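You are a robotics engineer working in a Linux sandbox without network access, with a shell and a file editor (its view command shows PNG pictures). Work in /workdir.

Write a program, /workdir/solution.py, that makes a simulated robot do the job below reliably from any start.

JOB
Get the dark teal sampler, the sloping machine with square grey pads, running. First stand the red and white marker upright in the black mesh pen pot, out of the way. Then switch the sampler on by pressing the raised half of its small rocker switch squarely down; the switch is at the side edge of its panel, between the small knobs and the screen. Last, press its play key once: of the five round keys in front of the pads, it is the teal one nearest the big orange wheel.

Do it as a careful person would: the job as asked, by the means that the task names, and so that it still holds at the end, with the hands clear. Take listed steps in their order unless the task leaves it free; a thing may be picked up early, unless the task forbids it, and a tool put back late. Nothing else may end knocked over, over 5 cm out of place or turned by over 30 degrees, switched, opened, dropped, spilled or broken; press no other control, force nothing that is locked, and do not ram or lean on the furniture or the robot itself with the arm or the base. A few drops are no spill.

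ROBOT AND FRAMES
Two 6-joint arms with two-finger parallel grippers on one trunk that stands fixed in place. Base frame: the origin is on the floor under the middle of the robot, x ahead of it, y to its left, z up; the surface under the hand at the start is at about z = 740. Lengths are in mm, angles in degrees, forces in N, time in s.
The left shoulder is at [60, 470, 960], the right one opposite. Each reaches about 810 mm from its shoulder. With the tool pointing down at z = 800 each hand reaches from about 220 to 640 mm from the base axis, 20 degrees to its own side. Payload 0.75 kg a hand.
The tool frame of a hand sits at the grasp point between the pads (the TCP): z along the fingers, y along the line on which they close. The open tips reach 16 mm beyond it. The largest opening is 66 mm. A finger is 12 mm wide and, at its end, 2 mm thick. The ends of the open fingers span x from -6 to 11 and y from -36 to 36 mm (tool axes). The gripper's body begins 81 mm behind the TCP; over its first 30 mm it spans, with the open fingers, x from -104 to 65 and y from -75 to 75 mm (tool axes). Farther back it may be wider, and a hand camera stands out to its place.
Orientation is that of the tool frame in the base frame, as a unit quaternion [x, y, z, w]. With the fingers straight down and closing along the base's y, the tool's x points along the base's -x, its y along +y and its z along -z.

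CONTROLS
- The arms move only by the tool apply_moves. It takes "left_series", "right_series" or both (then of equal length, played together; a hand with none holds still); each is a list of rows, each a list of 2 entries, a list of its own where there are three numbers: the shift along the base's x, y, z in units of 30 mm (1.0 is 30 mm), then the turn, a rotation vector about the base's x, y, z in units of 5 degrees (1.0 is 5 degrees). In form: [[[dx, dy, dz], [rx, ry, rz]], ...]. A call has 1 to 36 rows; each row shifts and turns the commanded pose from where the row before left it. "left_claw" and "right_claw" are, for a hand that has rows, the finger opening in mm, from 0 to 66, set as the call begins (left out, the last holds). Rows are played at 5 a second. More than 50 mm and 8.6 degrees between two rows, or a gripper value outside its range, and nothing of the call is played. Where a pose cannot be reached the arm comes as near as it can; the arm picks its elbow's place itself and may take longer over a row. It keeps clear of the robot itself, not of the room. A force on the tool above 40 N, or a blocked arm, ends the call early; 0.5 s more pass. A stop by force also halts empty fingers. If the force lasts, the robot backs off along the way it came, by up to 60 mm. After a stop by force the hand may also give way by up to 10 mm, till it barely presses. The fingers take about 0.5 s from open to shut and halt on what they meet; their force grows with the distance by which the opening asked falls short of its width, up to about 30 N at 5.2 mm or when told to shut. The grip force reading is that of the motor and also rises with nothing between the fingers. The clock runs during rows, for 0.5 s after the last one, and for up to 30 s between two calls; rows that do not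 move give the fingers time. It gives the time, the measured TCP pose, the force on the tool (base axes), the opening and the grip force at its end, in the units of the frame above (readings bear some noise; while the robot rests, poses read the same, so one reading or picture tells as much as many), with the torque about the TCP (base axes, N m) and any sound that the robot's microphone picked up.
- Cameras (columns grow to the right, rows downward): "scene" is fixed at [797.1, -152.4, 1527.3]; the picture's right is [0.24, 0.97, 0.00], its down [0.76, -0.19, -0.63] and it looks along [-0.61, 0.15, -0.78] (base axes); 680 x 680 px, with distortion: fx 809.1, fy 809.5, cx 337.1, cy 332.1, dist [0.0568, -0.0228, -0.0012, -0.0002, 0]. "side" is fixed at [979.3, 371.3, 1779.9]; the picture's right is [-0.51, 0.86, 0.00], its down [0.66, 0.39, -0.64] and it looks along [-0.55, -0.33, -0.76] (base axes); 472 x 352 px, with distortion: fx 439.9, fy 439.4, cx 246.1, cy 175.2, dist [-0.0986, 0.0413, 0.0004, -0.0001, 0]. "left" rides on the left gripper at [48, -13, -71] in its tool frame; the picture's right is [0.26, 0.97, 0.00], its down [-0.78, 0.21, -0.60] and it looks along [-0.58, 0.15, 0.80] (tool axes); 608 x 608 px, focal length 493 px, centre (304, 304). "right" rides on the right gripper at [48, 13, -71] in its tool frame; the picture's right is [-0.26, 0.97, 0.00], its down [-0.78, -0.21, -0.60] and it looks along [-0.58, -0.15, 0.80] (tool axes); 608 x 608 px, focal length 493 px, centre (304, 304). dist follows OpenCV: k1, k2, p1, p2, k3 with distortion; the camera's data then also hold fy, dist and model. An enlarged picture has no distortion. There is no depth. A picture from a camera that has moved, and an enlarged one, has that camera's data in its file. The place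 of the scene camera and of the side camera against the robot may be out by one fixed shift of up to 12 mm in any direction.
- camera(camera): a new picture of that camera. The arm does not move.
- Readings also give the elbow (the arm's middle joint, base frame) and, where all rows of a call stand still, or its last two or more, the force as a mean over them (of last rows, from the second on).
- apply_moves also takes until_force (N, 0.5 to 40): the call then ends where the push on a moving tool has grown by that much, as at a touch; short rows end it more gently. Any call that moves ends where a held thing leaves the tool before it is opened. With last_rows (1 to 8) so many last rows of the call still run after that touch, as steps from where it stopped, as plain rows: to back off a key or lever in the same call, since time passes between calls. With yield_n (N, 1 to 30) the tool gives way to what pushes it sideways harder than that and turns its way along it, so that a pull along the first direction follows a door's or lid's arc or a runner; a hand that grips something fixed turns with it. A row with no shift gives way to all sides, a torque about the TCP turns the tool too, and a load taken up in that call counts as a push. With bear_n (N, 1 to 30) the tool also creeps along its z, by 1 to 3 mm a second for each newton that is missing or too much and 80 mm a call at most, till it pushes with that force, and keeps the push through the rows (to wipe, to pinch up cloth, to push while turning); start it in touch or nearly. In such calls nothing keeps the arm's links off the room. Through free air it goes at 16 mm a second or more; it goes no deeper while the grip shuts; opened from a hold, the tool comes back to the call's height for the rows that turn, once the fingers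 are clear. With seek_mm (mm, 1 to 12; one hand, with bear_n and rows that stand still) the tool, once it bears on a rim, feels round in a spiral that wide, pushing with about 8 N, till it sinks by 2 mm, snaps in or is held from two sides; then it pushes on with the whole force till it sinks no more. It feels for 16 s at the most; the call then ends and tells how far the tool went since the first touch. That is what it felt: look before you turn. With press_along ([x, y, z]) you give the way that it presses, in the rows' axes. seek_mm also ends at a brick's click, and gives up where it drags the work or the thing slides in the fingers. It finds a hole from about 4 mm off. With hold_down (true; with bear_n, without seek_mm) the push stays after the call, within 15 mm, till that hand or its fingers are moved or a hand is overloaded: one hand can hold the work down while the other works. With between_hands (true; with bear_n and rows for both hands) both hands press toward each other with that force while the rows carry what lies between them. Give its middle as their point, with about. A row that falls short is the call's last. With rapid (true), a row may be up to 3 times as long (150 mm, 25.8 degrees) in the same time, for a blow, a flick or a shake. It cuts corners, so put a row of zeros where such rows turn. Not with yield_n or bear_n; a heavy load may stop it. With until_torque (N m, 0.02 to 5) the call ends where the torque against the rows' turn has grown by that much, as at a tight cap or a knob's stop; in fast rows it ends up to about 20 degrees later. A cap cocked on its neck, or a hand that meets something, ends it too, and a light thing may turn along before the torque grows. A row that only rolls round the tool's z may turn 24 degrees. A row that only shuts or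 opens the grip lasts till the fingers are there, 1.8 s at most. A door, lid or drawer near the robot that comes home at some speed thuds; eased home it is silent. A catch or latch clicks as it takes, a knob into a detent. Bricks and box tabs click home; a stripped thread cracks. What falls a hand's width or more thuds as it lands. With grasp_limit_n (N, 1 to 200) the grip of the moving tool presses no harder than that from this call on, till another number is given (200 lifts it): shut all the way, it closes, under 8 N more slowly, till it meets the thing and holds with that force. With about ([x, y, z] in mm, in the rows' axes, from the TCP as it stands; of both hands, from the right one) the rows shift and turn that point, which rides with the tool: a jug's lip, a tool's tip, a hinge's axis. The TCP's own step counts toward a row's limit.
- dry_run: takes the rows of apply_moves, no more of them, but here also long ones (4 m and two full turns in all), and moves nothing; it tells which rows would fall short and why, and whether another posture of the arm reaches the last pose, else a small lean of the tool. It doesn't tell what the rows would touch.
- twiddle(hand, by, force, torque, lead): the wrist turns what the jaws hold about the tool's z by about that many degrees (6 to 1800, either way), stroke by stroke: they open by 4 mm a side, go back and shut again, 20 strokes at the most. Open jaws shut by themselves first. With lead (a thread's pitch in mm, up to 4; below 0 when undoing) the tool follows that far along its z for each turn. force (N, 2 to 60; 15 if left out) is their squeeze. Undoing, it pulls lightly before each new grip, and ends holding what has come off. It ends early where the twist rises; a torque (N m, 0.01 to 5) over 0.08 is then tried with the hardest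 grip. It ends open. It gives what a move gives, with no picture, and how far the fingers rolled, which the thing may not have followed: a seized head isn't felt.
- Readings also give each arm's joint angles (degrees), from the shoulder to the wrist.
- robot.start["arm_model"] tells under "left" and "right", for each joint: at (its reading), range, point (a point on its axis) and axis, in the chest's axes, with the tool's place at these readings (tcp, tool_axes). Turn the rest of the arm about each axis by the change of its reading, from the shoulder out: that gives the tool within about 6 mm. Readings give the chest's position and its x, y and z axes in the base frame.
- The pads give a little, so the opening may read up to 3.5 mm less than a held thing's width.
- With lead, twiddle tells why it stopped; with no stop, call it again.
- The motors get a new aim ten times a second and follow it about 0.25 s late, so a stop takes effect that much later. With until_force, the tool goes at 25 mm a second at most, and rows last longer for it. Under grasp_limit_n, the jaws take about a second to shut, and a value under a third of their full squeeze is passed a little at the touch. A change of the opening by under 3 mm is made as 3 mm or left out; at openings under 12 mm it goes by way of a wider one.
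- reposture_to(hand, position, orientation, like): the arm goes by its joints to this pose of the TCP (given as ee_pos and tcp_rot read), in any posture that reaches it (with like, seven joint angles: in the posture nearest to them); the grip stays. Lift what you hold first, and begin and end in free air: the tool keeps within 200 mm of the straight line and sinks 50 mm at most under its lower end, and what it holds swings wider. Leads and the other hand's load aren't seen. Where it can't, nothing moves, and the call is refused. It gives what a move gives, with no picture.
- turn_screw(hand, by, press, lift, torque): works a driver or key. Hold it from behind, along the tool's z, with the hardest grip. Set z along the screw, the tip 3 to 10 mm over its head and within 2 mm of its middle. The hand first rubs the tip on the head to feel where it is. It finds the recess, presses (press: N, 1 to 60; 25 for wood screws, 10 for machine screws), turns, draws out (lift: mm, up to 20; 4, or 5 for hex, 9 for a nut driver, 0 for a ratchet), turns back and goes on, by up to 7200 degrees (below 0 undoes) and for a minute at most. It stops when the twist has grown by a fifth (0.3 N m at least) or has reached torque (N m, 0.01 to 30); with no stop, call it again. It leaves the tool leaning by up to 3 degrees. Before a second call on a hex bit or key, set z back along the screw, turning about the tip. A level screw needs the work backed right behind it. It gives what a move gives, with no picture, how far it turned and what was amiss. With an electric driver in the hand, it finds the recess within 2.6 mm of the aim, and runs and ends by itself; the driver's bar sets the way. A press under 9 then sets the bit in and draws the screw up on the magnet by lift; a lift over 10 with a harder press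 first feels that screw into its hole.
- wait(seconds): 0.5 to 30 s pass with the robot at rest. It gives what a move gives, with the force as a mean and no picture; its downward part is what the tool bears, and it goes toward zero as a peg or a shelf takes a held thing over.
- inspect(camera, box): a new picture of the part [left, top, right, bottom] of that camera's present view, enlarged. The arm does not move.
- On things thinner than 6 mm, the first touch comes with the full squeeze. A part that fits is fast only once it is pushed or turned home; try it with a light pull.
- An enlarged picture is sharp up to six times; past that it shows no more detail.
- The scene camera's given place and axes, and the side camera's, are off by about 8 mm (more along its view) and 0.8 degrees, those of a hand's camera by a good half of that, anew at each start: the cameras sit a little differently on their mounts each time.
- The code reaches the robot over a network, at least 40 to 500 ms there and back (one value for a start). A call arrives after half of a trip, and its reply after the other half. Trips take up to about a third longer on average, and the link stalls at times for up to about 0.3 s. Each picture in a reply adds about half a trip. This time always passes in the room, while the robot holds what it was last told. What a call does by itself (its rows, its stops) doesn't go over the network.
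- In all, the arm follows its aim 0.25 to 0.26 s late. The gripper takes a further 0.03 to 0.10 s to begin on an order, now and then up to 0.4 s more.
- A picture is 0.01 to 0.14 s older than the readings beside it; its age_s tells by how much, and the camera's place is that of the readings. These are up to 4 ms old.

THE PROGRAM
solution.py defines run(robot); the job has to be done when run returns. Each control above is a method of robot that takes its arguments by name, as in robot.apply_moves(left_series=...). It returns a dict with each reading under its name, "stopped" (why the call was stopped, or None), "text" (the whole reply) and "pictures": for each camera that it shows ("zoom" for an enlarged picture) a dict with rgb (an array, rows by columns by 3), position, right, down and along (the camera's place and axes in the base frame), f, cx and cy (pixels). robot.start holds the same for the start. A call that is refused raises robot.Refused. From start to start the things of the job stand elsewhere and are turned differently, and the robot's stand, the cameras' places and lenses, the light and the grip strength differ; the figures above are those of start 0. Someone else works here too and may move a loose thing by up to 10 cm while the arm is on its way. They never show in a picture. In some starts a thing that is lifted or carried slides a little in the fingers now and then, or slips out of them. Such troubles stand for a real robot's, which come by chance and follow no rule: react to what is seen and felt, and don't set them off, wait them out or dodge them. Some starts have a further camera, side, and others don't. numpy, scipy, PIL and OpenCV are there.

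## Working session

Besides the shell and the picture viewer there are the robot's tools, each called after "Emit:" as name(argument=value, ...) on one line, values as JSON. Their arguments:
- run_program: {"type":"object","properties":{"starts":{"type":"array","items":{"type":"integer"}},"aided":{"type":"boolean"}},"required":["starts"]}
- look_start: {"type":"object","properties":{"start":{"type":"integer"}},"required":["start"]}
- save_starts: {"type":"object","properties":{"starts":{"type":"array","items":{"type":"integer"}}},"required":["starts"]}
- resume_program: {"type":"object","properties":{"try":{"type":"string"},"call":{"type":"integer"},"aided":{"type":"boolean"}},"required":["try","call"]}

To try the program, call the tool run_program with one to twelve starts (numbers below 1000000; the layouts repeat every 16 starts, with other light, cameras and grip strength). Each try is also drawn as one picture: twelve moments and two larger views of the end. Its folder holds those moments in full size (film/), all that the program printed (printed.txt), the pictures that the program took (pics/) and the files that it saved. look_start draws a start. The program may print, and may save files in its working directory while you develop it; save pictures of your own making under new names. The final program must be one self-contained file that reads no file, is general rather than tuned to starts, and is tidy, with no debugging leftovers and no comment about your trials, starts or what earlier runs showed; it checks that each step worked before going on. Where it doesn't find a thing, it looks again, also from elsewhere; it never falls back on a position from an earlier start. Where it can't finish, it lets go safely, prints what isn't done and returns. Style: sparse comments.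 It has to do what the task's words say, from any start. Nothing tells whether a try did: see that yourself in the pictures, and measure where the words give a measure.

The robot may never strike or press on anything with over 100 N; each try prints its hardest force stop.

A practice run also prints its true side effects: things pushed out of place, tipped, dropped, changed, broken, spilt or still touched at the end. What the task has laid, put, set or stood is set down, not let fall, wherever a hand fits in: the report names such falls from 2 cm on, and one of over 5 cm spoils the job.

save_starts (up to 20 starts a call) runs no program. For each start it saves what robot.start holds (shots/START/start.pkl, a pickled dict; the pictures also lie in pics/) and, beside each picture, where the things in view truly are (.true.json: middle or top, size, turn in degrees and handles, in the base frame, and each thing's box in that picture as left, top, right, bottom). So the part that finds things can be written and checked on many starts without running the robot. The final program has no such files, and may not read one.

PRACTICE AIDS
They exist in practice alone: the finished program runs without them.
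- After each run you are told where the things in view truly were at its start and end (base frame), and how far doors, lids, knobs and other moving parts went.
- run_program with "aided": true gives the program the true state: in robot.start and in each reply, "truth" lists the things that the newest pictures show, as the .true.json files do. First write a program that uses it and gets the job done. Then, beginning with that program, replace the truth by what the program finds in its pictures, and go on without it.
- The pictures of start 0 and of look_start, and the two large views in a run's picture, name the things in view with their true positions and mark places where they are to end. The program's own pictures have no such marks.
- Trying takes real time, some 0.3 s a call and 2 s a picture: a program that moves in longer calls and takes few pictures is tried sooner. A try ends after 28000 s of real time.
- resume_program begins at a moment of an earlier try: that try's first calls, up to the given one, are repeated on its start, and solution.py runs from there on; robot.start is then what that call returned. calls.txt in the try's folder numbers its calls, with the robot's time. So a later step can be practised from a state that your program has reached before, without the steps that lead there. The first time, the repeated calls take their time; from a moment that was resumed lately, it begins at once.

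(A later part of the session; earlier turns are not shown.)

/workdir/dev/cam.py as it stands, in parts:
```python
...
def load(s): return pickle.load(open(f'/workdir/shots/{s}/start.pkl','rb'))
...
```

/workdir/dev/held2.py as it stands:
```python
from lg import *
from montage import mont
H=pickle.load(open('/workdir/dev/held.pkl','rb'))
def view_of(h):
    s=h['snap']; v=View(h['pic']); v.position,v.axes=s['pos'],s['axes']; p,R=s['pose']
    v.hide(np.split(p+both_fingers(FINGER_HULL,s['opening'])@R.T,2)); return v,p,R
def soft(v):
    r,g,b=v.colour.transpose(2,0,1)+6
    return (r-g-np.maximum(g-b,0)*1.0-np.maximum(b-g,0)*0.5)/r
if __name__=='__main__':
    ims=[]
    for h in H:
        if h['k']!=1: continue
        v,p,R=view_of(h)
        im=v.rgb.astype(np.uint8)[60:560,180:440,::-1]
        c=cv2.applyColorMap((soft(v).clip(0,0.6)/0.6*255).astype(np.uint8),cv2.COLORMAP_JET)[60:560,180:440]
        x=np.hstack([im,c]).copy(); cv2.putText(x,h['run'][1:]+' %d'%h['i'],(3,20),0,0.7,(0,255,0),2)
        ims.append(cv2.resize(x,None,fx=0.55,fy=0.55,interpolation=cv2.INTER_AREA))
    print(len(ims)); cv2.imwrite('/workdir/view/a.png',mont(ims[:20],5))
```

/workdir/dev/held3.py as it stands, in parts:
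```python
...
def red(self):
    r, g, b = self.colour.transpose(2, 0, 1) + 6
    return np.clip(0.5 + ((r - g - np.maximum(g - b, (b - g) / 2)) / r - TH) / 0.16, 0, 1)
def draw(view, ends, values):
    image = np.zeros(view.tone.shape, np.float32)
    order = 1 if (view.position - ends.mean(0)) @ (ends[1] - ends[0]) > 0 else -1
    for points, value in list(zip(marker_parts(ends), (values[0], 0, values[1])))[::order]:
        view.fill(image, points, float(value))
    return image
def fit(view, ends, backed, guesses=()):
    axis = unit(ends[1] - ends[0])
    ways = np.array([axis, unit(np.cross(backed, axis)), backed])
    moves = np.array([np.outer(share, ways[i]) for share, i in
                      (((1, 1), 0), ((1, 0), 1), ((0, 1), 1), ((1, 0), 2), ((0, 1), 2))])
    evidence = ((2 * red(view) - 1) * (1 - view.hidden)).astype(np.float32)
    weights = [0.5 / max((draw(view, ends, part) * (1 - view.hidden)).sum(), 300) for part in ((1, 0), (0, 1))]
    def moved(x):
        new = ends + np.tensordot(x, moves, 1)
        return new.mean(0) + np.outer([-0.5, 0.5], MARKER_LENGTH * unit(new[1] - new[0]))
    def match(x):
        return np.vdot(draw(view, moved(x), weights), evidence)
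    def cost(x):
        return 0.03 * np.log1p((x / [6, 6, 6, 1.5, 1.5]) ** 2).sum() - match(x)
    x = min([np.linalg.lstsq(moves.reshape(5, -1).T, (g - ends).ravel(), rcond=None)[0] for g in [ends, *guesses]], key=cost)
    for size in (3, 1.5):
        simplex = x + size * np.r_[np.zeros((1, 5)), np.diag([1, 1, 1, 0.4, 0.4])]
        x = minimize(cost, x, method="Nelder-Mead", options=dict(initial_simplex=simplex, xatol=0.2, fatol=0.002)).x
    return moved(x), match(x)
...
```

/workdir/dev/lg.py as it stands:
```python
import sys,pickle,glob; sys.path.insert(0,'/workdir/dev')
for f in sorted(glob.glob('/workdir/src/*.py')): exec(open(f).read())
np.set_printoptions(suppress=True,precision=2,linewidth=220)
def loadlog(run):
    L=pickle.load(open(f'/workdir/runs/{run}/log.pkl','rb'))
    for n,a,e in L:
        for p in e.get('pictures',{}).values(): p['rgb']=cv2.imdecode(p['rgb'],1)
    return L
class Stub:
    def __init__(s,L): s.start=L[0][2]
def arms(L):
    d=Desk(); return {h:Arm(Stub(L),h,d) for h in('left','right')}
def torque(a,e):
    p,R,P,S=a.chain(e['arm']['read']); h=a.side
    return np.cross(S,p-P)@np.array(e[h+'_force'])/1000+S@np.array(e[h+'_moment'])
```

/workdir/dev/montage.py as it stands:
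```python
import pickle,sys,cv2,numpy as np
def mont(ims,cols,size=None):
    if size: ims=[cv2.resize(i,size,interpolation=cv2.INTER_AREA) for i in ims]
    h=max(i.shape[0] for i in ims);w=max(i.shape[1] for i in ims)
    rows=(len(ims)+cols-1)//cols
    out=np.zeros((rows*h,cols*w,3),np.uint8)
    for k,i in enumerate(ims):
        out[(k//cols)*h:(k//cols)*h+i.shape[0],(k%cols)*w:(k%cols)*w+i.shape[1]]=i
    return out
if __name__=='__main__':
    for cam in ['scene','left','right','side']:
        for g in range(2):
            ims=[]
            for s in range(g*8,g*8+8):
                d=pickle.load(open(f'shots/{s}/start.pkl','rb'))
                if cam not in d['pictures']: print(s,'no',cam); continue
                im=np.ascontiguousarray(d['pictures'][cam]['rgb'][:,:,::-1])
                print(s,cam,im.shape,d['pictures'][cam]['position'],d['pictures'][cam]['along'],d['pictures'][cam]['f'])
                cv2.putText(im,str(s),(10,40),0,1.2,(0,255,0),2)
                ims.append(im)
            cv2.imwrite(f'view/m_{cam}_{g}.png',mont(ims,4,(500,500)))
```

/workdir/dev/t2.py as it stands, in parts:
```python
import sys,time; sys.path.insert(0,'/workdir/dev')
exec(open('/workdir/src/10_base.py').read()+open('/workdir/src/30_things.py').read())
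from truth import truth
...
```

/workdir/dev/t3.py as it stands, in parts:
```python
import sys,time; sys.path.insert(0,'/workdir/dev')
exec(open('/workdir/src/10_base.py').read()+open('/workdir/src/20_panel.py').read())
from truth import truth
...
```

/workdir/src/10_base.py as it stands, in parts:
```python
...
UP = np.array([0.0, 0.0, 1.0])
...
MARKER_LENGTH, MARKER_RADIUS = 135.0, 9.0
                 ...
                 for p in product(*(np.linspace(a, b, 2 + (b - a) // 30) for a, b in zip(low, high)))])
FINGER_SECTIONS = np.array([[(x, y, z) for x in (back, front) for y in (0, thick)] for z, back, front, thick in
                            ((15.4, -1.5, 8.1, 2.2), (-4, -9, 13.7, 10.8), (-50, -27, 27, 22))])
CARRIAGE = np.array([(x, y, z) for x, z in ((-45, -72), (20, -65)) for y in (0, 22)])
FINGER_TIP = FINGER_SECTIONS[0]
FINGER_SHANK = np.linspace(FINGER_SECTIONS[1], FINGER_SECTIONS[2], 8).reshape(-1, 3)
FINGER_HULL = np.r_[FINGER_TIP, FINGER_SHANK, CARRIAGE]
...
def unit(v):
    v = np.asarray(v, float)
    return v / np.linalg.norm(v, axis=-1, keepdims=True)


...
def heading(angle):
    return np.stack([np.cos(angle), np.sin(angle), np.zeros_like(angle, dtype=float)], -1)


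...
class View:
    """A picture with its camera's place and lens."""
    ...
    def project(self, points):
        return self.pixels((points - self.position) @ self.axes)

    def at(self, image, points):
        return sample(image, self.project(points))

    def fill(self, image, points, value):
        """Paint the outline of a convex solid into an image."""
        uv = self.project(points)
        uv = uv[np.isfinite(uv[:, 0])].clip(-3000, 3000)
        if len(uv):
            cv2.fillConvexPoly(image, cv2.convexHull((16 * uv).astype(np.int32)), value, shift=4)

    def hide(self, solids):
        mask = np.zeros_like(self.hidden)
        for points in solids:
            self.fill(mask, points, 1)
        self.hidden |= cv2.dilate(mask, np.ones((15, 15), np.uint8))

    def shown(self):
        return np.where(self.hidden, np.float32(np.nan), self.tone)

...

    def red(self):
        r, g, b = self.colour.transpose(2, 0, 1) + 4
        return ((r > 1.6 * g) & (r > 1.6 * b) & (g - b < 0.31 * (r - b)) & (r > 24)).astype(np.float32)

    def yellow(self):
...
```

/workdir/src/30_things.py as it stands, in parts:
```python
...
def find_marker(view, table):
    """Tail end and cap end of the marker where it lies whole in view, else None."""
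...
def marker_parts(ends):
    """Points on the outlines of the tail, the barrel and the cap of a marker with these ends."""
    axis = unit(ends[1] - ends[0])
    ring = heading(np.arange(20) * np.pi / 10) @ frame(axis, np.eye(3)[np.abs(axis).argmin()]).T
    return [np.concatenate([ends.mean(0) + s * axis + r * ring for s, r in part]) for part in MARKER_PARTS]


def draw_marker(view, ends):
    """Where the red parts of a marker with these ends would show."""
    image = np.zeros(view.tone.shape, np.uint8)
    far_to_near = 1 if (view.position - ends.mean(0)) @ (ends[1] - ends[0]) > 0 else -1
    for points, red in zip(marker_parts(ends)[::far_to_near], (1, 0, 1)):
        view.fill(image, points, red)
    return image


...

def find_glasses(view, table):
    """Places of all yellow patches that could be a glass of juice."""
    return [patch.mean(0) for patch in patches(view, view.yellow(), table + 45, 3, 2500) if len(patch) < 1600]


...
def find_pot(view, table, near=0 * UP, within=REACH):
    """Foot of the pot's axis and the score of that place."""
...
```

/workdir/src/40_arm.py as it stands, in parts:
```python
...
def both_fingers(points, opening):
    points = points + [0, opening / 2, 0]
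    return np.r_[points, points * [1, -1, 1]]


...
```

```bash
cd /workdir/dev && python3 - <<'EOF'
s=open('held3.py').read()
s=s.replace("evidence = ((2 * red(view) - 1) * (1 - view.hidden)).astype(np.float32)","evidence = np.maximum(2 * red(view) - 1, 0.7 * view.hidden - 1).astype(np.float32)")
s=s.replace("(draw(view, ends, part) * (1 - view.hidden)).sum(), 300)","draw(view, ends, part).sum(), 300)")
open('held3.py','w').write(s)
EOF
python3 held3.py | cut -c1-110
```

```text
22_start13  32 tail 0.95 foot [-1. -0.  0.] top [-1. -1.  2.] 0/1.15 0/0.85 0/0.99 0.1s
22_start13  34 tail 0.90 foot [ 0. -0.  5.] top [-1. -1.  0.] 1/1.05 0/0.83 1/1.03 0.1s
22_start13  37 tail 0.94 foot [ 0. -0.  5.] top [-1. -1.  1.] 0/1.12 0/0.85 0/1.00 0.1s
22_start2   33 tail 0.98 foot [-0.  0. -1.] top [ 0.  1. -0.] 0/1.16 0/0.92 0/1.23 0.1s
22_start2   35 tail 0.66 foot [-0. -0.  0.] top [-0.  1.  0.] 0/0.83 1/0.57 4/0.78 0.1s
22_start2   38 tail 0.68 foot [-0.  0. -0.] top [-0.  1.  1.] 0/0.87 1/0.56 4/0.79 0.1s
22_start3   29 cap  0.90 foot [-1.  1. -0.] top [-1. -0.  0.] 3/1.00 1/0.79 3/0.60 0.1s
22_start3   31 cap  0.85 foot [-1.  1. -0.] top [-1. -1. -1.] 3/0.91 1/0.76 4/0.58 0.1s
22_start3   34 cap  0.93 foot [-0.  1. -0.] top [-0. -1. -0.] 3/1.02 2/0.80 4/0.61 0.1s
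22_start4   28 cap  0.92 foot [-2.  0.  1.] top [-2. -1.  1.] 5/0.93 6/0.83 4/0.54 0.1s
22_start4   30 cap  0.90 foot [ 1. -0. -1.] top [ 2. -1. -0.] 2/0.88 6/0.75 5/0.56 0.1s
22_start4   33 cap  0.98 foot [ 2. -0. -1.] top [ 2. -1. -1.] 2/0.94 6/0.81 6/0.58 0.1s
22_start8   33 tail 0.96 foot [-1.  1. -0.] top [-0. -1.  1.] 0/1.13 1/0.88 0/1.02 0.1s
22_start8   36 tail 0.94 foot [-0. -0.  1.] top [-0. -1.  1.] 0/1.10 1/0.87 0/1.03 0.1s
22_start8   39 tail 0.93 foot [-1. -0.  1.] top [-1. -1.  1.] 0/1.11 0/0.83 1/0.94 0.1s
23_start11  57 cap  0.74 foot [ 0. -0.  0.] top [-0. -1. -2.] 2/0.83 0/0.67 4/0.91 0.1s
23_start11  60 cap  0.91 foot [ 0. -0. -1.] top [ 0. -1. -0.] 1/1.01 1/0.80 5/1.17 0.1s
23_start11  63 cap  0.98 foot [ 0. -0. -0.] top [ 0. -1.  0.] 3/1.09 1/0.85 4/1.29 0.1s
23_start12  32 tail 0.81 foot [-1.  0. -0.] top [-0.  1. -0.] 1/1.02 1/0.69 0/0.79 0.1s
23_start12  35 tail 0.83 foot [-1. -0. -0.] top [-1.  1.  0.] 0/1.05 1/0.69 0/0.79 0.1s
23_start12  38 tail 0.97 foot [-1.  0. -0.] top [-1.  1.  0.] 1/1.26 1/0.79 0/0.87 0.1s
23_start13  43 tail 0.97 foot [-2. -1. -1.] top [-1. -1.  3.] 1/1.17 0/0.84 1/1.03 0.1s
23_start13  46 tail 0.93 foot [-1. -1.  0.] top [-1. -2.  0.] 2/1.10 1/0.80 0/1.01 0.1s
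23_start13  49 tail 0.93 foot [-2. -2.  2.] top [-2. -2.  1.] 1/1.11 1/0.82 1/0.97 0.1s
23_start3   33 cap  0.87 foot [-0.  0. -0.] top [-0. -1. -1.] 3/0.95 3/0.77 3/0.59 0.1s
23_start3   37 cap  0.86 foot [-1. -0. -0.] top [-1. -0. -0.] 2/0.94 1/0.76 5/0.59 0.1s
23_start3   40 cap  0.94 foot [ 1. -0. -1.] top [ 1. -1. -1.] 2/1.02 1/0.81 6/0.63 0.1s
23_start5   31 cap  0.97 foot [ 1. -2. -1.] top [ 1. -0. -1.] 3/1.10 2/0.87 5/1.16 0.1s
23_start5   34 cap  0.81 foot [-0. -2. -0.] top [ 0. -2.  0.] 2/0.84 1/0.72 5/0.84 0.1s
23_start5   37 cap  0.95 foot [-0. -1.  0.] top [-0. -1.  1.] 3/1.03 1/0.83 4/1.05 0.1s
23_start6   32 tail 0.74 foot [-1. -1.  1.] top [-1. -0.  1.] 0/0.91 0/0.63 0/0.76 0.1s
23_start6   35 tail 0.82 foot [-1. -1.  1.] top [-1. -0.  1.] 0/1.06 0/0.68 0/0.79 0.1s
23_start6   38 tail 0.92 foot [-3.  1.  1.] top [-3. -0.  1.] 0/1.21 0/0.74 0/0.82 0.1s
27_start11  60 tail 0.85 foot [-1.  0. -1.] top [-0.  1.  0.] 0/1.00 0/0.78 0/0.97 0.1s
27_start11  63 tail 0.97 foot [ 0. -0.  1.] top [-0.  1.  0.] 0/1.18 0/0.86 0/1.04 0.1s
27_start11  66 tail 0.91 foot [1. 0. 7.] top [-1.  0. -1.] 0/1.10 0/0.83 0/1.01 0.1s
27_start12  32 tail 0.81 foot [-0. -0.  0.] top [-0.  1.  0.] 1/1.01 1/0.68 0/0.79 0.1s
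27_start12  35 tail 0.83 foot [-1. -0.  0.] top [-1.  1.  0.] 0/1.05 0/0.69 0/0.79 0.1s
27_start12  38 tail 0.98 foot [-1.  0. -0.] top [-0.  1.  0.] 0/1.27 1/0.79 0/0.86 0.1s
27_start14  32 cap  0.86 foot [-2. -1. -0.] top [-2.  0.  2.] 3/0.90 0/0.76 4/0.88 0.1s
27_start14  35 cap  0.86 foot [-1. -1. -0.] top [-1.  0.  1.] 1/0.91 1/0.77 3/0.89 0.1s
27_start14  38 cap  0.96 foot [-1. -1.  0.] top [-1.  0.  0.] 3/1.03 2/0.81 7/0.95 0.1s
27_start4   33 cap  0.92 foot [-0. -0. -1.] top [-0. -1. -1.] 4/0.92 3/0.82 6/0.54 0.1s
27_start4   37 cap  0.85 foot [ 1. -1. -1.] top [-0. -1. -3.] 2/0.83 3/0.76 7/0.51 0.1s
27_start4   41 cap  0.84 foot [ 0. -1. -1.] top [-0. -1. -2.] 3/0.83 3/0.76 7/0.51 0.1s
27_start4   44 cap  0.91 foot [-0. -1. -1.] top [-1. -1. -2.] 3/0.91 3/0.80 5/0.55 0.1s
27_start6   32 tail 0.72 foot [-1. -1.  1.] top [-1. -0.  1.] 0/0.90 0/0.62 0/0.76 0.1s
27_start6   35 tail 0.82 foot [ 1. -0.  5.] top [-1. -0.  1.] 1/1.06 0/0.69 0/0.82 0.1s
27_start6   38 tail 0.91 foot [ 1. -0.  4.] top [-1. -0.  0.] 0/1.20 0/0.75 0/0.86 0.1s
27_start7   34 cap  0.85 foot [-1. -0. -0.] top [-0. -0.  2.] 4/0.82 4/0.75 6/0.54 0.1s
27_start7   37 cap  0.61 foot [ 3. -1. -0.] top [ 1. -1. -4.] 2/0.64 5/0.60 3/0.48 0.1s
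27_start7   40 cap  0.90 foot [ 2. -0.  0.] top [ 1. -2. -1.] 3/0.85 7/0.78 3/0.58 0.1s
29_start15  54 tail 0.62 foot [ 5.  0. 10.] top [-1. -1. -0.] 0/0.72 1/0.58 0/0.68 0.1s
29_start17  33 cap  0.86 foot [-0.  1. -0.] top [-0. -0.  1.] 2/0.91 2/0.75 53/0.41 0.1s
29_start17  35 cap  0.74 foot [ 1.  1. -1.] top [ 1. -0. -2.] 1/0.80 1/0.69 53/0.43 0.1s
29_start17  42 cap  0.94 foot [ 1.  1. -0.] top [ 1. -0. -1.] 2/1.03 2/0.83 53/0.42 0.1s
29_start18  33 cap  0.76 foot [ 0.  1. -0.] top [-0. -1. -2.] 2/0.85 1/0.69 4/0.89 0.1s
29_start18  35 cap  0.86 foot [ 0.  0. -0.] top [-0. -1. -1.] 1/0.95 1/0.77 4/1.00 0.1s
29_start18  42 cap  0.97 foot [ 0.  0. -1.] top [ 0. -0. -0.] 4/1.07 1/0.86 4/1.21 0.1s
29_start19  33 cap  0.77 foot [ 0. -0. -0.] top [-0. -0. -2.] 2/0.88 1/0.68 2/0.53 0.1s
29_start19  35 cap  0.69 foot [ 3. -1.  9.] top [-1. -0. -3.] 2/0.75 0/0.66 60/0.39 0.1s
29_start19  40 cap  0.80 foot [ 5. -1.  7.] top [ 1. -0. -6.] 3/0.86 3/0.73 58/0.40 0.1s
29_start19  47 cap  0.89 foot [ 6. -1.  6.] top [ 2. -0. -7.] 4/0.98 4/0.79 57/0.39 0.1s
29_start20  43 tail 0.91 foot [-1. -0. -0.] top [-1.  1.  0.] 0/1.10 0/0.81 0/0.95 0.1s
29_start20  45 tail 0.73 foot [-1. -0. -1.] top [-1.  1.  0.] 0/0.83 1/0.71 0/0.89 0.1s
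29_start20  50 tail 0.94 foot [-1. -0. -0.] top [-1.  1.  0.] 0/1.14 1/0.84 1/0.99 0.1s
29_start20  57 tail 0.90 foot [-1.  0.  0.] top [-1.  1.  0.] 0/1.08 0/0.81 0/0.96 0.1s
29_start20  90 cap  0.66 foot [-1. -1. -0.] top [-0.  1.  1.] 3/0.68 2/0.66 18/0.27 0.1s
29_start20  92 cap  0.54 foot [-2. -1. -0.] top [-1.  0.  2.] 3/0.56 2/0.54 75/0.24 0.1s
29_start20  97 cap  0.42 foot [-2. -0.  0.] top [-1.  0.  2.] 35/0.45 3/0.44 75/0.23 0.1s
29_start20  104 cap  0.72 foot [-4. -0.  1.] top [-2.  0.  4.] 4/0.74 3/0.73 5/0.52 0.1s
29_start24  32 tail 0.92 foot [-0.  0. -1.] top [ 0.  1. -0.] 0/1.10 0/0.84 0/0.98 0.1s
29_start24  34 tail 0.93 foot [ 2. -1.  5.] top [ 0.  0. -1.] 1/1.09 1/0.86 1/1.04 0.1s
29_start24  41 tail 0.97 foot [ 2. -0.  4.] top [ 0.  0. -1.] 0/1.15 1/0.89 1/1.06 0.1s
[ 1.3   4.96 11.55] [ 1.13  5.44 75.23]
```

```bash
cd /workdir && python3 - <<'EOF'
def sub(f,a,b):
    s=open(f).read(); assert s.count(a)==1,(f,a,s.count(a)); open(f,'w').write(s.replace(a,b))
B,T,A,P,J=['src/'+x for x in('10_base.py','30_things.py','40_arm.py','45_plans.py','50_job.py')]
sub(B,'''    def red(self):
        r, g, b = self.colour.transpose(2, 0, 1) + 4
        return ((r > 1.6 * g) & (r > 1.6 * b) & (g - b < 0.31 * (r - b)) & (r > 24)).astype(np.float32)
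''','''    def red(self, least=0.22):
        """Redness from 0 to 1. Glare leaves a red thing only pink, and wood is too yellow to count."""
        r, g, b = self.colour.transpose(2, 0, 1) + 6
        return np.clip(0.5 + ((r - g - np.maximum(g - b, (b - g) / 2)) / r - least) / 0.16, 0, 1)
''')
s=open(T).read()
a=s.index('def draw_marker'); b=s.index('def find_glasses')
s=s[:a]+'''def draw_marker(view, ends, tail, cap):
    """An image with these values where the red parts of a marker with these ends would show."""
    image = np.zeros_like(view.tone)
    far_to_near = 1 if (view.position - ends.mean(0)) @ (ends[1] - ends[0]) > 0 else -1
    for points, value in list(zip(marker_parts(ends), (tail, 0, cap)))[::far_to_near]:
        view.fill(image, points, float(value))
    return image


def fit_marker(view, ends, backed, others=()):
    """The ends fitted to the picture, hardly moving in the backed direction, and the match from -1 to 1.

    Tail and cap count alike, however small one of them shows. Other first guesses may be given.
    """
    axis = unit(ends[1] - ends[0])
    ways = np.array([axis, unit(np.cross(backed, axis)), backed])
    moves = np.array([np.outer(share, ways[i]).ravel() for share, i in
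                      (((1, 1), 0), ((1, 0), 1), ((0, 1), 1), ((1, 0), 2), ((0, 1), 2))])
    spread = np.array([6, 6, 6, 1.5, 1.5])
    evidence = np.maximum(2 * view.red() - 1, np.float32(0.7) * view.hidden - 1)
    weights = [0.5 / max(draw_marker(view, ends, *part).sum(), 300) for part in np.eye(2)]

    def moved(x):
        new = ends + (x @ moves).reshape(2, 3)
        return new.mean(0) + np.outer([-0.5, 0.5], MARKER_LENGTH * unit(new[1] - new[0]))

    def match(x):
        return np.vdot(draw_marker(view, moved(x), *weights), evidence)

    def cost(x):
        return 0.03 * np.log1p((x / spread) ** 2).sum() - match(x)

    x = min(((guess - ends).ravel() @ np.linalg.pinv(moves) for guess in (ends, *others)), key=cost)
    for size in (0.6, 0.25):
        simplex = x + size * np.r_[np.zeros((1, 5)), np.diag(spread)]
        x = minimize(cost, x, method="Nelder-Mead", options=dict(initial_simplex=simplex, xatol=0.2, fatol=0.002)).x
    return moved(x), match(x)


'''+s[b:]
open(T,'w').write(s)
EOF
cd dev; cat > t5.py <<'EOF'
# find_marker and the lying fit on logged pictures
from lg import *
import os,collections
rng=np.random.default_rng(0); cnt=collections.Counter(); out=[]
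_red=View.red
for d in sorted(glob.glob('/workdir/runs/02[2-9]*')+glob.glob('/workdir/runs/030*')):
    run=os.path.basename(d)
    if not os.path.exists(d+'/log.pkl'): continue
    L=loadlog(run)
    for i,(n,a,e) in enumerate(L):
        if n not in('camera','start'): continue
        T={t['name']:t for t in e.get('truth',[]) if 'centre' in t}; m=T.get('marker pen'); s=e.get('snap')
        for c,p in e['pictures'].items():
            v=View(p); table=740
            if s: v.position,v.axes,table=s['pos'],s['axes'],s['table']
            lying=m and m['centre'][2]<752
            if s and s['opening']<60:
                if s['opening']>35 and lying and not len(s['load']): out.append(dict(run=run,i=i+1,pic=p,snap=s,true=m))
                continue
            r=[]
            for th in (0.18,0.22,0.27,0.33):
                View.red=lambda self,least=th:_red(self,least)
                f=find_marker(v,table)
                k='-' if f is None else 'ok' if lying and np.linalg.norm((f.mean(0)-m['centre'])[:2])<45 else 'FALSE'
                cnt[c if c in('scene','side') else 'hand',th,k]+=1; r.append(k)
            if 'FALSE' in r: print(run,i+1,c,r)
for k in sorted(cnt): print(k,cnt[k])
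pickle.dump(out,open('lying.pkl','wb')); print(len(out))
EOF
python3 t5.py
```

```text
022_start2 4 left ['-', 'FALSE', '-', '-']
023_start6 47 left ['FALSE', '-', '-', '-']
027_start11 7 side ['FALSE', 'ok', 'ok', 'ok']
027_start11 62 side ['FALSE', 'FALSE', 'FALSE', 'FALSE']
027_start4 35 scene ['-', 'FALSE', '-', '-']
027_start6 47 left ['FALSE', '-', '-', '-']
('hand', 0.18, '-') 473
('hand', 0.18, 'FALSE') 2
('hand', 0.18, 'ok') 79
('hand', 0.22, '-') 474
('hand', 0.22, 'FALSE') 1
('hand', 0.22, 'ok') 79
('hand', 0.27, '-') 476
('hand', 0.27, 'ok') 78
('hand', 0.33, '-') 476
('hand', 0.33, 'ok') 78
('scene', 0.18, '-') 26
('scene', 0.18, 'ok') 56
('scene', 0.22, '-') 25
('scene', 0.22, 'FALSE') 1
('scene', 0.22, 'ok') 56
('scene', 0.27, '-') 26
('scene', 0.27, 'ok') 56
('scene', 0.33, '-') 28
('scene', 0.33, 'ok') 54
('side', 0.18, '-') 27
('side', 0.18, 'FALSE') 2
('side', 0.18, 'ok') 44
('side', 0.22, '-') 35
('side', 0.22, 'FALSE') 1
('side', 0.22, 'ok') 37
('side', 0.27, '-') 51
('side', 0.27, 'FALSE') 1
('side', 0.27, 'ok') 21
('side', 0.33, '-') 55
('side', 0.33, 'FALSE') 1
('side', 0.33, 'ok') 17
126
```

```bash
cd /workdir && python3 - <<'EOF'
def sub(f,a,b):
    s=open(f).read(); assert s.count(a)==1,(f,a,s.count(a)); open(f,'w').write(s.replace(a,b))
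B,T,A,P,J=['src/'+x for x in('10_base.py','30_things.py','40_arm.py','45_plans.py','50_job.py')]
sub(B,'def red(self, least=0.22):','def red(self, least=0.27):')
sub(T,'2 * view.red() - 1','2 * view.red(0.21) - 1')
EOF
cd dev; cat > t6.py <<'EOF'
from lg import *
H=pickle.load(open('lying.pkl','rb')); rng=np.random.default_rng(0); M=[];E=[]
for h in H:
    s=h['snap']; v=View(h['pic']); v.position,v.axes=s['pos'],s['axes']; p,R=s['pose']
    v.hide(np.split(p+both_fingers(FINGER_HULL,s['opening'])@R.T,2))
    N=[l for l in open(f"/workdir/runs/{h['run']}/notes.txt") if l.startswith('#%d '%h['i']) and 'MARK' in l]
    if not N: continue
    l=N[0]; c=np.array(l.split('[')[1].split(']')[0].split(),float); ax=unit(np.array(l.split('[')[2].split(']')[0].split(),float)*[1,1,0]); old=float(l.split('MARK')[1].split()[0])
    c[2]=s['table']+9; ends=c+np.outer([-67.5,67.5],ax)
    e,m=fit_marker(v,ends,UP); k=np.linalg.norm(ends-p,axis=1).argmin(); o=[]
    for r in (4,8,11):
        e2,m2=fit_marker(v,ends+r*heading(rng.uniform(0,7)),UP); o.append('%.1f/%.2f'%(np.linalg.norm((e2-e)[k]),m2)); 
        if old>0.7: E.append((r,np.linalg.norm((e2-e)[k]),m2))
    M.append(m)
    if m<0.75 or old<0.7 or np.linalg.norm((e-ends)[k])>2.5 or max(float(x.split('/')[0]) for x in o)>3: print(h['run'],h['i'],'old %.2f new %.2f'%(old,m),(e-ends)[k].round(1),(e-ends)[1-k].round(1),*o)
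E=np.array(E); print(np.percentile(M,[5,25,50]),[(r,np.percentile(E[E[:,0]==r,1],[50,90,100]),np.percentile(E[E[:,0]==r,2],[0,10])) for r in(4,8,11)])
EOF
python3 t6.py
```

```text
022_start3 26 old 0.91 new 0.77 [-0.   0.3  0.6] [-0.   0.1 -0. ] 1.9/0.76 0.6/0.66 4.9/0.86
022_start4 25 old 0.95 new 0.84 [-2.6 -1.1  0.3] [-2.  -2.   1.1] 1.7/0.83 3.5/0.89 1.6/0.89
023_start12 27 old 0.91 new 0.71 [0.5 0.9 0.2] [0.1 1.1 1.1] 0.1/0.76 0.2/0.74 0.2/0.74
023_start12 29 old 0.93 new 0.65 [-0.   0.9  0.6] [0.9 0.4 0.5] 0.3/0.70 0.1/0.54 0.4/0.73
023_start3 28 old 0.91 new 0.81 [-0.   0.   0.4] [-0.  -0.  -0.2] 0.3/0.86 2.1/0.90 3.6/0.94
023_start3 30 old 0.91 new 0.78 [ 0.2 -0.2  0.8] [ 0.2  0.1 -0.2] 2.3/0.80 4.0/0.86 4.0/0.91
023_start5 28 old 0.93 new 0.91 [-0.1  0.3  0.1] [-0.2  0.2  0.9] 1.8/0.88 2.5/0.95 3.2/0.80
023_start6 27 old 0.93 new 0.74 [-0.2  1.1  0.2] [-0.1  1.1  1.2] 0.3/0.74 0.2/0.64 0.3/0.74
023_start6 29 old 0.95 new 0.62 [-0.2  1.2  0.7] [-0.1  1.2  1.4] 0.5/0.58 1.2/0.60 0.5/0.64
027_start11 46 old 0.89 new 0.72 [0.  0.3 0.6] [ 0.3 -0.2  0.4] 1.3/0.65 3.5/0.73 6.6/0.70
027_start12 27 old 0.91 new 0.69 [0.3 0.8 0.3] [0.4 0.7 0.8] 0.4/0.74 0.2/0.73 1.1/0.59
027_start12 29 old 0.93 new 0.62 [0.2 1.2 0.6] [1.6 0.5 0.2] 0.1/0.57 0.3/0.61 0.1/0.81
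027_start4 24 old 0.94 new 0.91 [-0.2 -0.5  0.3] [-0.6  0.1  0.4] 1.6/0.93 0.7/0.90 4.0/0.90
027_start6 29 old 0.95 new 0.64 [0.1 0.9 0.8] [0.1 0.9 1.5] 0.4/0.62 0.2/0.36 0.4/0.78
027_start7 31 old 0.91 new 0.66 [ 0.2 -0.3  0.6] [ 0.3 -0.1  0.1] 1.4/0.71 3.6/0.73 0.7/0.75
029_start17 30 old 0.95 new 0.78 [-0.  -0.5  0.5] [-0.2 -0.3  0.6] 1.9/0.80 0.6/0.68 4.4/0.78
029_start18 28 old 0.90 new 0.77 [0.2 0.4 0.4] [0.3 0.4 0.6] 1.2/0.77 1.9/0.83 4.0/0.85
029_start18 30 old 0.90 new 0.70 [0.7 0.4 0.9] [0.6 0.7 0.2] 1.2/0.74 2.3/0.77 0.3/0.78
029_start19 26 old 0.92 new 0.75 [-0.2  0.3  0.3] [-0.2  0.1 -0.3] 1.9/0.74 1.8/0.68 3.7/0.82
029_start19 28 old 0.88 new 0.68 [-0.3  0.   0.3] [-0.3 -0.9 -0.1] 1.7/0.66 0.6/0.64 3.2/0.67
029_start19 30 old 0.86 new 0.60 [-0.6 -0.1  0.8] [-0.6 -0.8 -0.3] 1.6/0.53 2.3/0.53 1.1/0.70
029_start20 26 old 0.00 new -0.03 [-225.3 -140.2   27.5] [-223.  -138.5    0.1] 62.0/-0.05 26.9/-0.03 26.0/-0.04
029_start20 83 old 0.91 new 0.68 [-1.6  0.2  0.4] [-1.6 -0.1 -0.2] 0.5/0.69 2.2/0.78 2.4/0.79
029_start20 85 old 0.91 new 0.60 [-0.1  0.1  0.8] [-0.1 -0.4 -0.5] 1.1/0.64 1.9/0.47 0.6/0.50
029_start20 87 old 0.93 new 0.53 [0.  0.  1.2] [ 0.  -0.4 -0.5] 1.6/0.56 0.6/0.60 3.8/0.40
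030_start15 42 old 0.00 new -0.08 [282.  229.8   0. ] [250.5 252.9  -0. ] 248.2/-0.05 654.1/-0.00 89.4/-0.13
030_start15 44 old 0.00 new -0.05 [223.  224.8  -0.1] [220.8 224.3 -22.6] 38.3/-0.04 227.8/-0.02 6.3/-0.06
030_start15 103 old 0.95 new 0.88 [-0.  -0.3  0.5] [-0.1 -0.3 -0.1] 1.2/0.82 3.1/0.93 0.3/0.85
[0.62 0.83 0.91] [(4, array([0.3 , 1.57, 2.31]), array([0.53, 0.74])), (8, array([0.31, 2.21, 3.98]), array([0.36, 0.73])), (11, array([0.36, 2.82, 6.58]), array([0.4 , 0.73]))]
```

```bash
cd /workdir/dev && sed -i 's/np.linalg.norm((e2-e)\[k\])/abs((e2-e)[k]@np.cross(UP,ax))/g' t6.py && python3 t6.py | tail -1; cat > t7.py <<'EOF'
# darkness of the pot's floor at hover
from held2 import *
for h in H:
    v,p,R=view_of(h); s=h['snap']; ends=p+h['first']@R.T; foot=ends[ends[:,2].argmin()]
    if abs(ends[0,2]-ends[1,2])<110 or np.linalg.norm((foot-s['pot'])[:2])>25 or foot[2]<s['table']+100: continue
    v.hide(marker_parts(ends)); bright=np.percentile(v.tone,90); o=[]
    disc=np.concatenate([r*heading(np.arange(0,6.28,6/r)) for r in range(6,31,6)])
    for sh in [(0,0),(45,0),(-45,0),(0,45),(0,-45),(80,0),(-80,0),(0,80),(0,-80)]:
        x=v.at(v.shown(),s['pot']+[*sh,4]+disc)-bright; x=x[np.isfinite(x)]
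        o.append('%3d:%.2f'%(len(x),(x>-0.5).mean() if len(x) else -1))
    print(h['run'],h['i'],len(disc),'%.2f'%find_pot(v,s['table'],s['pot'],14)[1],*o)
EOF
python3 t7.py
```

```text
[0.62 0.83 0.91] [(4, array([0.08, 0.38, 1.6 ]), array([0.53, 0.74])), (8, array([0.09, 0.31, 0.92]), array([0.36, 0.73])), (11, array([0.07, 0.3 , 1.68]), array([0.4 , 0.73]))]
022_start13 34 97 0.00   0:-1.00   0:-1.00   0:-1.00   0:-1.00   0:-1.00   0:-1.00   0:-1.00   0:-1.00   0:-1.00
022_start2 35 97 0.25  17:0.00  70:0.39   0:-1.00   0:-1.00   3:0.00  22:0.55   0:-1.00   0:-1.00   0:-1.00
022_start3 31 97 0.43  10:0.00  74:0.55   0:-1.00   0:-1.00  19:0.63  32:0.75   0:-1.00   0:-1.00   4:1.00
022_start4 30 97 0.32  51:0.00  29:0.59  42:0.50  67:0.33   1:0.00  25:0.84   8:1.00   9:0.67   0:-1.00
022_start8 36 97 0.00   0:-1.00  29:0.72   0:-1.00   0:-1.00   0:-1.00  10:0.80   0:-1.00   0:-1.00   0:-1.00
023_start11 60 97 0.18  35:0.00  57:0.02   0:-1.00   0:-1.00  29:0.00  24:0.25   0:-1.00   0:-1.00   0:-1.00
023_start12 35 97 0.00   0:-1.00  28:0.71   0:-1.00   0:-1.00   0:-1.00  23:0.70   0:-1.00   0:-1.00   0:-1.00
023_start13 46 97 0.00   0:-1.00   0:-1.00   0:-1.00   0:-1.00   0:-1.00   0:-1.00   0:-1.00   0:-1.00   0:-1.00
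023_start3 37 97 0.40  12:0.00  69:0.41   0:-1.00   0:-1.00  24:0.54  24:0.62   0:-1.00   0:-1.00   4:1.00
023_start5 34 97 0.00   0:-1.00  15:0.00   0:-1.00   0:-1.00   0:-1.00  22:0.05   0:-1.00   0:-1.00   0:-1.00
023_start6 35 97 0.17   0:-1.00  58:0.59   0:-1.00   0:-1.00   8:1.00  21:0.71   0:-1.00   0:-1.00   5:1.00
027_start11 63 97 0.28  31:0.00  49:0.02   0:-1.00   0:-1.00  55:0.18  13:0.23   0:-1.00   0:-1.00   9:0.67
027_start12 35 97 0.00   0:-1.00  28:0.68   0:-1.00   0:-1.00   0:-1.00  18:0.61   0:-1.00   0:-1.00   0:-1.00
027_start14 35 97 0.20   0:-1.00  59:0.41   0:-1.00   0:-1.00  20:0.40  38:0.66   0:-1.00   0:-1.00   3:1.00
027_start4 37 97 0.36  45:0.00  23:0.52  31:0.52  79:0.35   0:-1.00  26:0.88   4:1.00  20:0.80   0:-1.00
027_start4 41 97 0.33  22:0.00  12:0.67  29:0.55  74:0.42   0:-1.00  14:0.79   9:1.00  20:0.80   0:-1.00
027_start6 35 97 0.20   4:0.00  55:0.51   0:-1.00   0:-1.00  14:0.93  14:0.57   0:-1.00   0:-1.00   8:1.00
027_start7 37 97 0.38  14:0.00  77:0.39   0:-1.00   6:0.50   6:0.67  24:0.79   0:-1.00   0:-1.00   0:-1.00
```

```bash
cd /workdir/dev && cat > t8.py <<'EOF'
from held2 import *
ims=[]
for h in H:
    if (h['run'],h['i']) not in [('022_start13',34),('023_start12',35),('023_start5',34),('027_start4',37),('027_start14',35),('022_start8',36)]: continue
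    v,p,R=view_of(h); s=h['snap']
    im=cv2.convertScaleAbs(v.rgb[...,::-1],alpha=1.7)
    cs,_=cv2.findContours(v.hidden,cv2.RETR_LIST,cv2.CHAIN_APPROX_NONE); cv2.drawContours(im,cs,-1,(0,255,0),1)
    for u in v.project(s['pot']+4*UP+30*heading(np.arange(0,6.28,0.2))):
        if np.isfinite(u).all(): cv2.circle(im,tuple(int(x) for x in u),2,(0,255,255),-1)
    for P,col in((FINGER_SECTIONS.reshape(-1,3),(0,0,255)),(CARRIAGE,(255,0,255))):
      for u in v.project(p+both_fingers(P,s['opening'])@R.T):
        if np.isfinite(u).all(): cv2.circle(im,tuple(int(x) for x in u),3,col,-1)
    ims.append(cv2.resize(im,(456,456),interpolation=cv2.INTER_AREA))
cv2.imwrite('/workdir/view/a.png',mont(ims,3))
EOF
python3 t8.py
```

```text
(no output)
```

View /workdir/view/a.png

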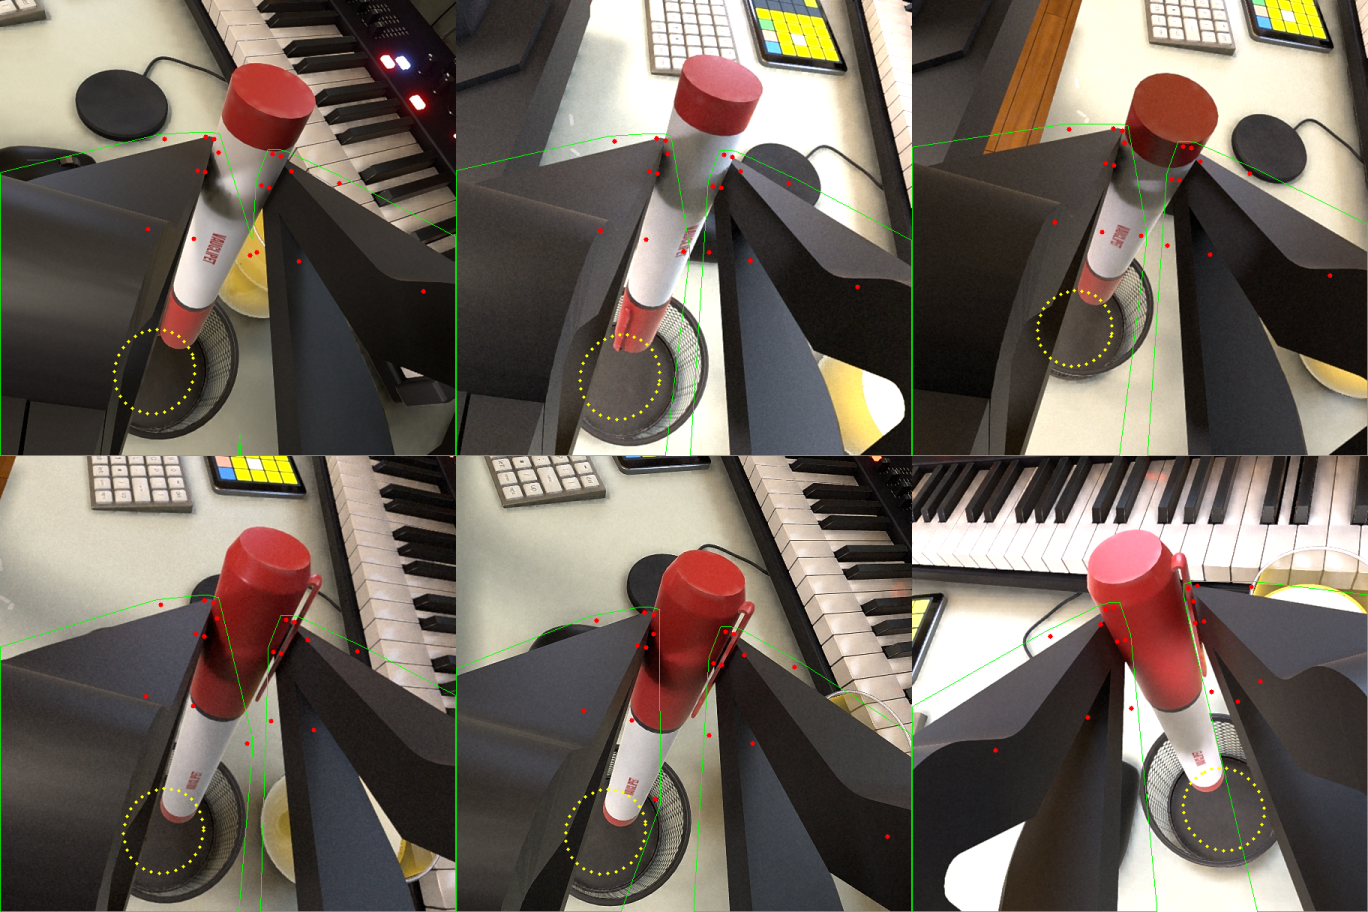

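```bash
cd /workdir && python3 - <<'EOF'
def sub(f,a,b):
    s=open(f).read(); assert s.count(a)==1,(f,a,s.count(a)); open(f,'w').write(s.replace(a,b))
B,T,A,P,J=['src/'+x for x in('10_base.py','30_things.py','40_arm.py','45_plans.py','50_job.py')]
sub(B,'''FINGER_SECTIONS = np.array([[(x, y, z) for x in (back, front) for y in (0, thick)] for z, back, front, thick in
                            ((15.4, -1.5, 8.1, 2.2), (-4, -9, 13.7, 10.8), (-50, -27, 27, 22))])
CARRIAGE = np.array([(x, y, z) for x, z in ((-45, -72), (20, -65)) for y in (0, 22)])
''','''FINGER_SECTIONS = np.array([list(product(*section)) for section in (
    [(-1.5, 8.1), (0, 2.2), (15.4,)], [(-9, 13.7), (2, 10.8), (-4,)], [(-27, 27), (7, 22), (-50,)])])
CARRIAGE = np.array([(x, y, z) for x, z in ((-45, -72), (20, -65)) for y in (13, 22)])
''')
EOF
cd dev; cat > t7.py <<'EOF'
from held2 import *
for h in H:
    v,p,R=view_of(h); s=h['snap']; ends=p+h['first']@R.T; foot=ends[ends[:,2].argmin()]
    if abs(ends[0,2]-ends[1,2])<110 or np.linalg.norm((foot-s['pot'])[:2])>25 or foot[2]<s['table']+100: continue
    v.hide(marker_parts(ends)); o=[]
    for sh in [(0,0),(30,0),(-30,0),(0,30),(0,-30),(60,0),(-60,0),(0,60),(0,-60)]:
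        pl,sc=find_pot(v,s['table'],s['pot']+[*sh,0],14); o.append('%.2f'%sc)
    pl,sc=find_pot(v,s['table'],s['pot'],130)
    print(h['run'],h['i'],*o,'| wide %.2f'%sc,(pl-s['pot']).round())
EOF
python3 t7.py; python3 t8.py; cd ..; cat src/20_panel.py | grep -n hidden
```

```text
022_start13 34 0.57 0.24 0.17 0.10 0.21 0.15 0.00 0.00 0.05 | wide 0.57 [-1. -1.  0.]
022_start2 35 0.36 0.10 0.08 0.16 0.13 0.11 0.00 0.00 0.00 | wide 0.36 [0. 0. 0.]
022_start3 31 0.60 0.17 0.24 0.13 0.21 0.05 0.00 0.00 0.00 | wide 0.60 [ 1. -1.  0.]
022_start4 30 0.62 0.21 0.33 0.32 0.18 0.09 0.08 0.14 0.00 | wide 0.62 [ 1. -2.  0.]
022_start8 36 0.69 0.27 0.26 0.19 0.20 0.14 0.00 0.07 0.00 | wide 0.69 [ 4. -1.  0.]
023_start11 60 0.37 0.20 0.12 0.07 0.16 0.17 0.06 0.06 0.00 | wide 0.37 [ 1. -2.  0.]
023_start12 35 0.60 0.24 0.23 0.18 0.20 0.12 0.00 0.01 0.00 | wide 0.60 [1. 0. 0.]
023_start13 46 0.57 0.24 0.16 0.11 0.20 0.17 0.00 0.00 0.07 | wide 0.57 [-2. -2.  0.]
023_start3 37 0.63 0.18 0.27 0.09 0.21 0.13 0.00 0.00 0.00 | wide 0.63 [ 0. -2.  0.]
023_start5 34 0.51 0.30 0.15 0.04 0.26 0.23 0.00 0.00 0.06 | wide 0.51 [0. 1. 0.]
023_start6 35 0.58 0.15 0.25 0.17 0.21 0.09 0.00 0.00 0.00 | wide 0.58 [ 0. -1.  0.]
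027_start11 63 0.57 0.18 0.24 0.12 0.24 0.18 0.07 0.00 0.13 | wide 0.57 [0. 2. 0.]
027_start12 35 0.62 0.23 0.27 0.19 0.21 0.14 0.00 0.01 0.00 | wide 0.62 [2. 0. 0.]
027_start14 35 0.68 0.24 0.19 0.06 0.17 0.17 0.00 0.00 0.11 | wide 0.68 [ 3. -1.  0.]
027_start4 37 0.59 0.19 0.32 0.32 0.15 0.10 0.00 0.11 0.02 | wide 0.59 [0. 0. 0.]
027_start4 41 0.54 0.09 0.29 0.30 0.10 0.06 0.10 0.09 0.00 | wide 0.54 [0. 0. 0.]
027_start6 35 0.62 0.15 0.27 0.17 0.20 0.09 0.00 0.05 0.00 | wide 0.62 [-1.  0.  0.]
027_start7 37 0.62 0.23 0.23 0.17 0.22 0.13 0.00 0.11 0.00 | wide 0.62 [ 0. -2.  0.]
```

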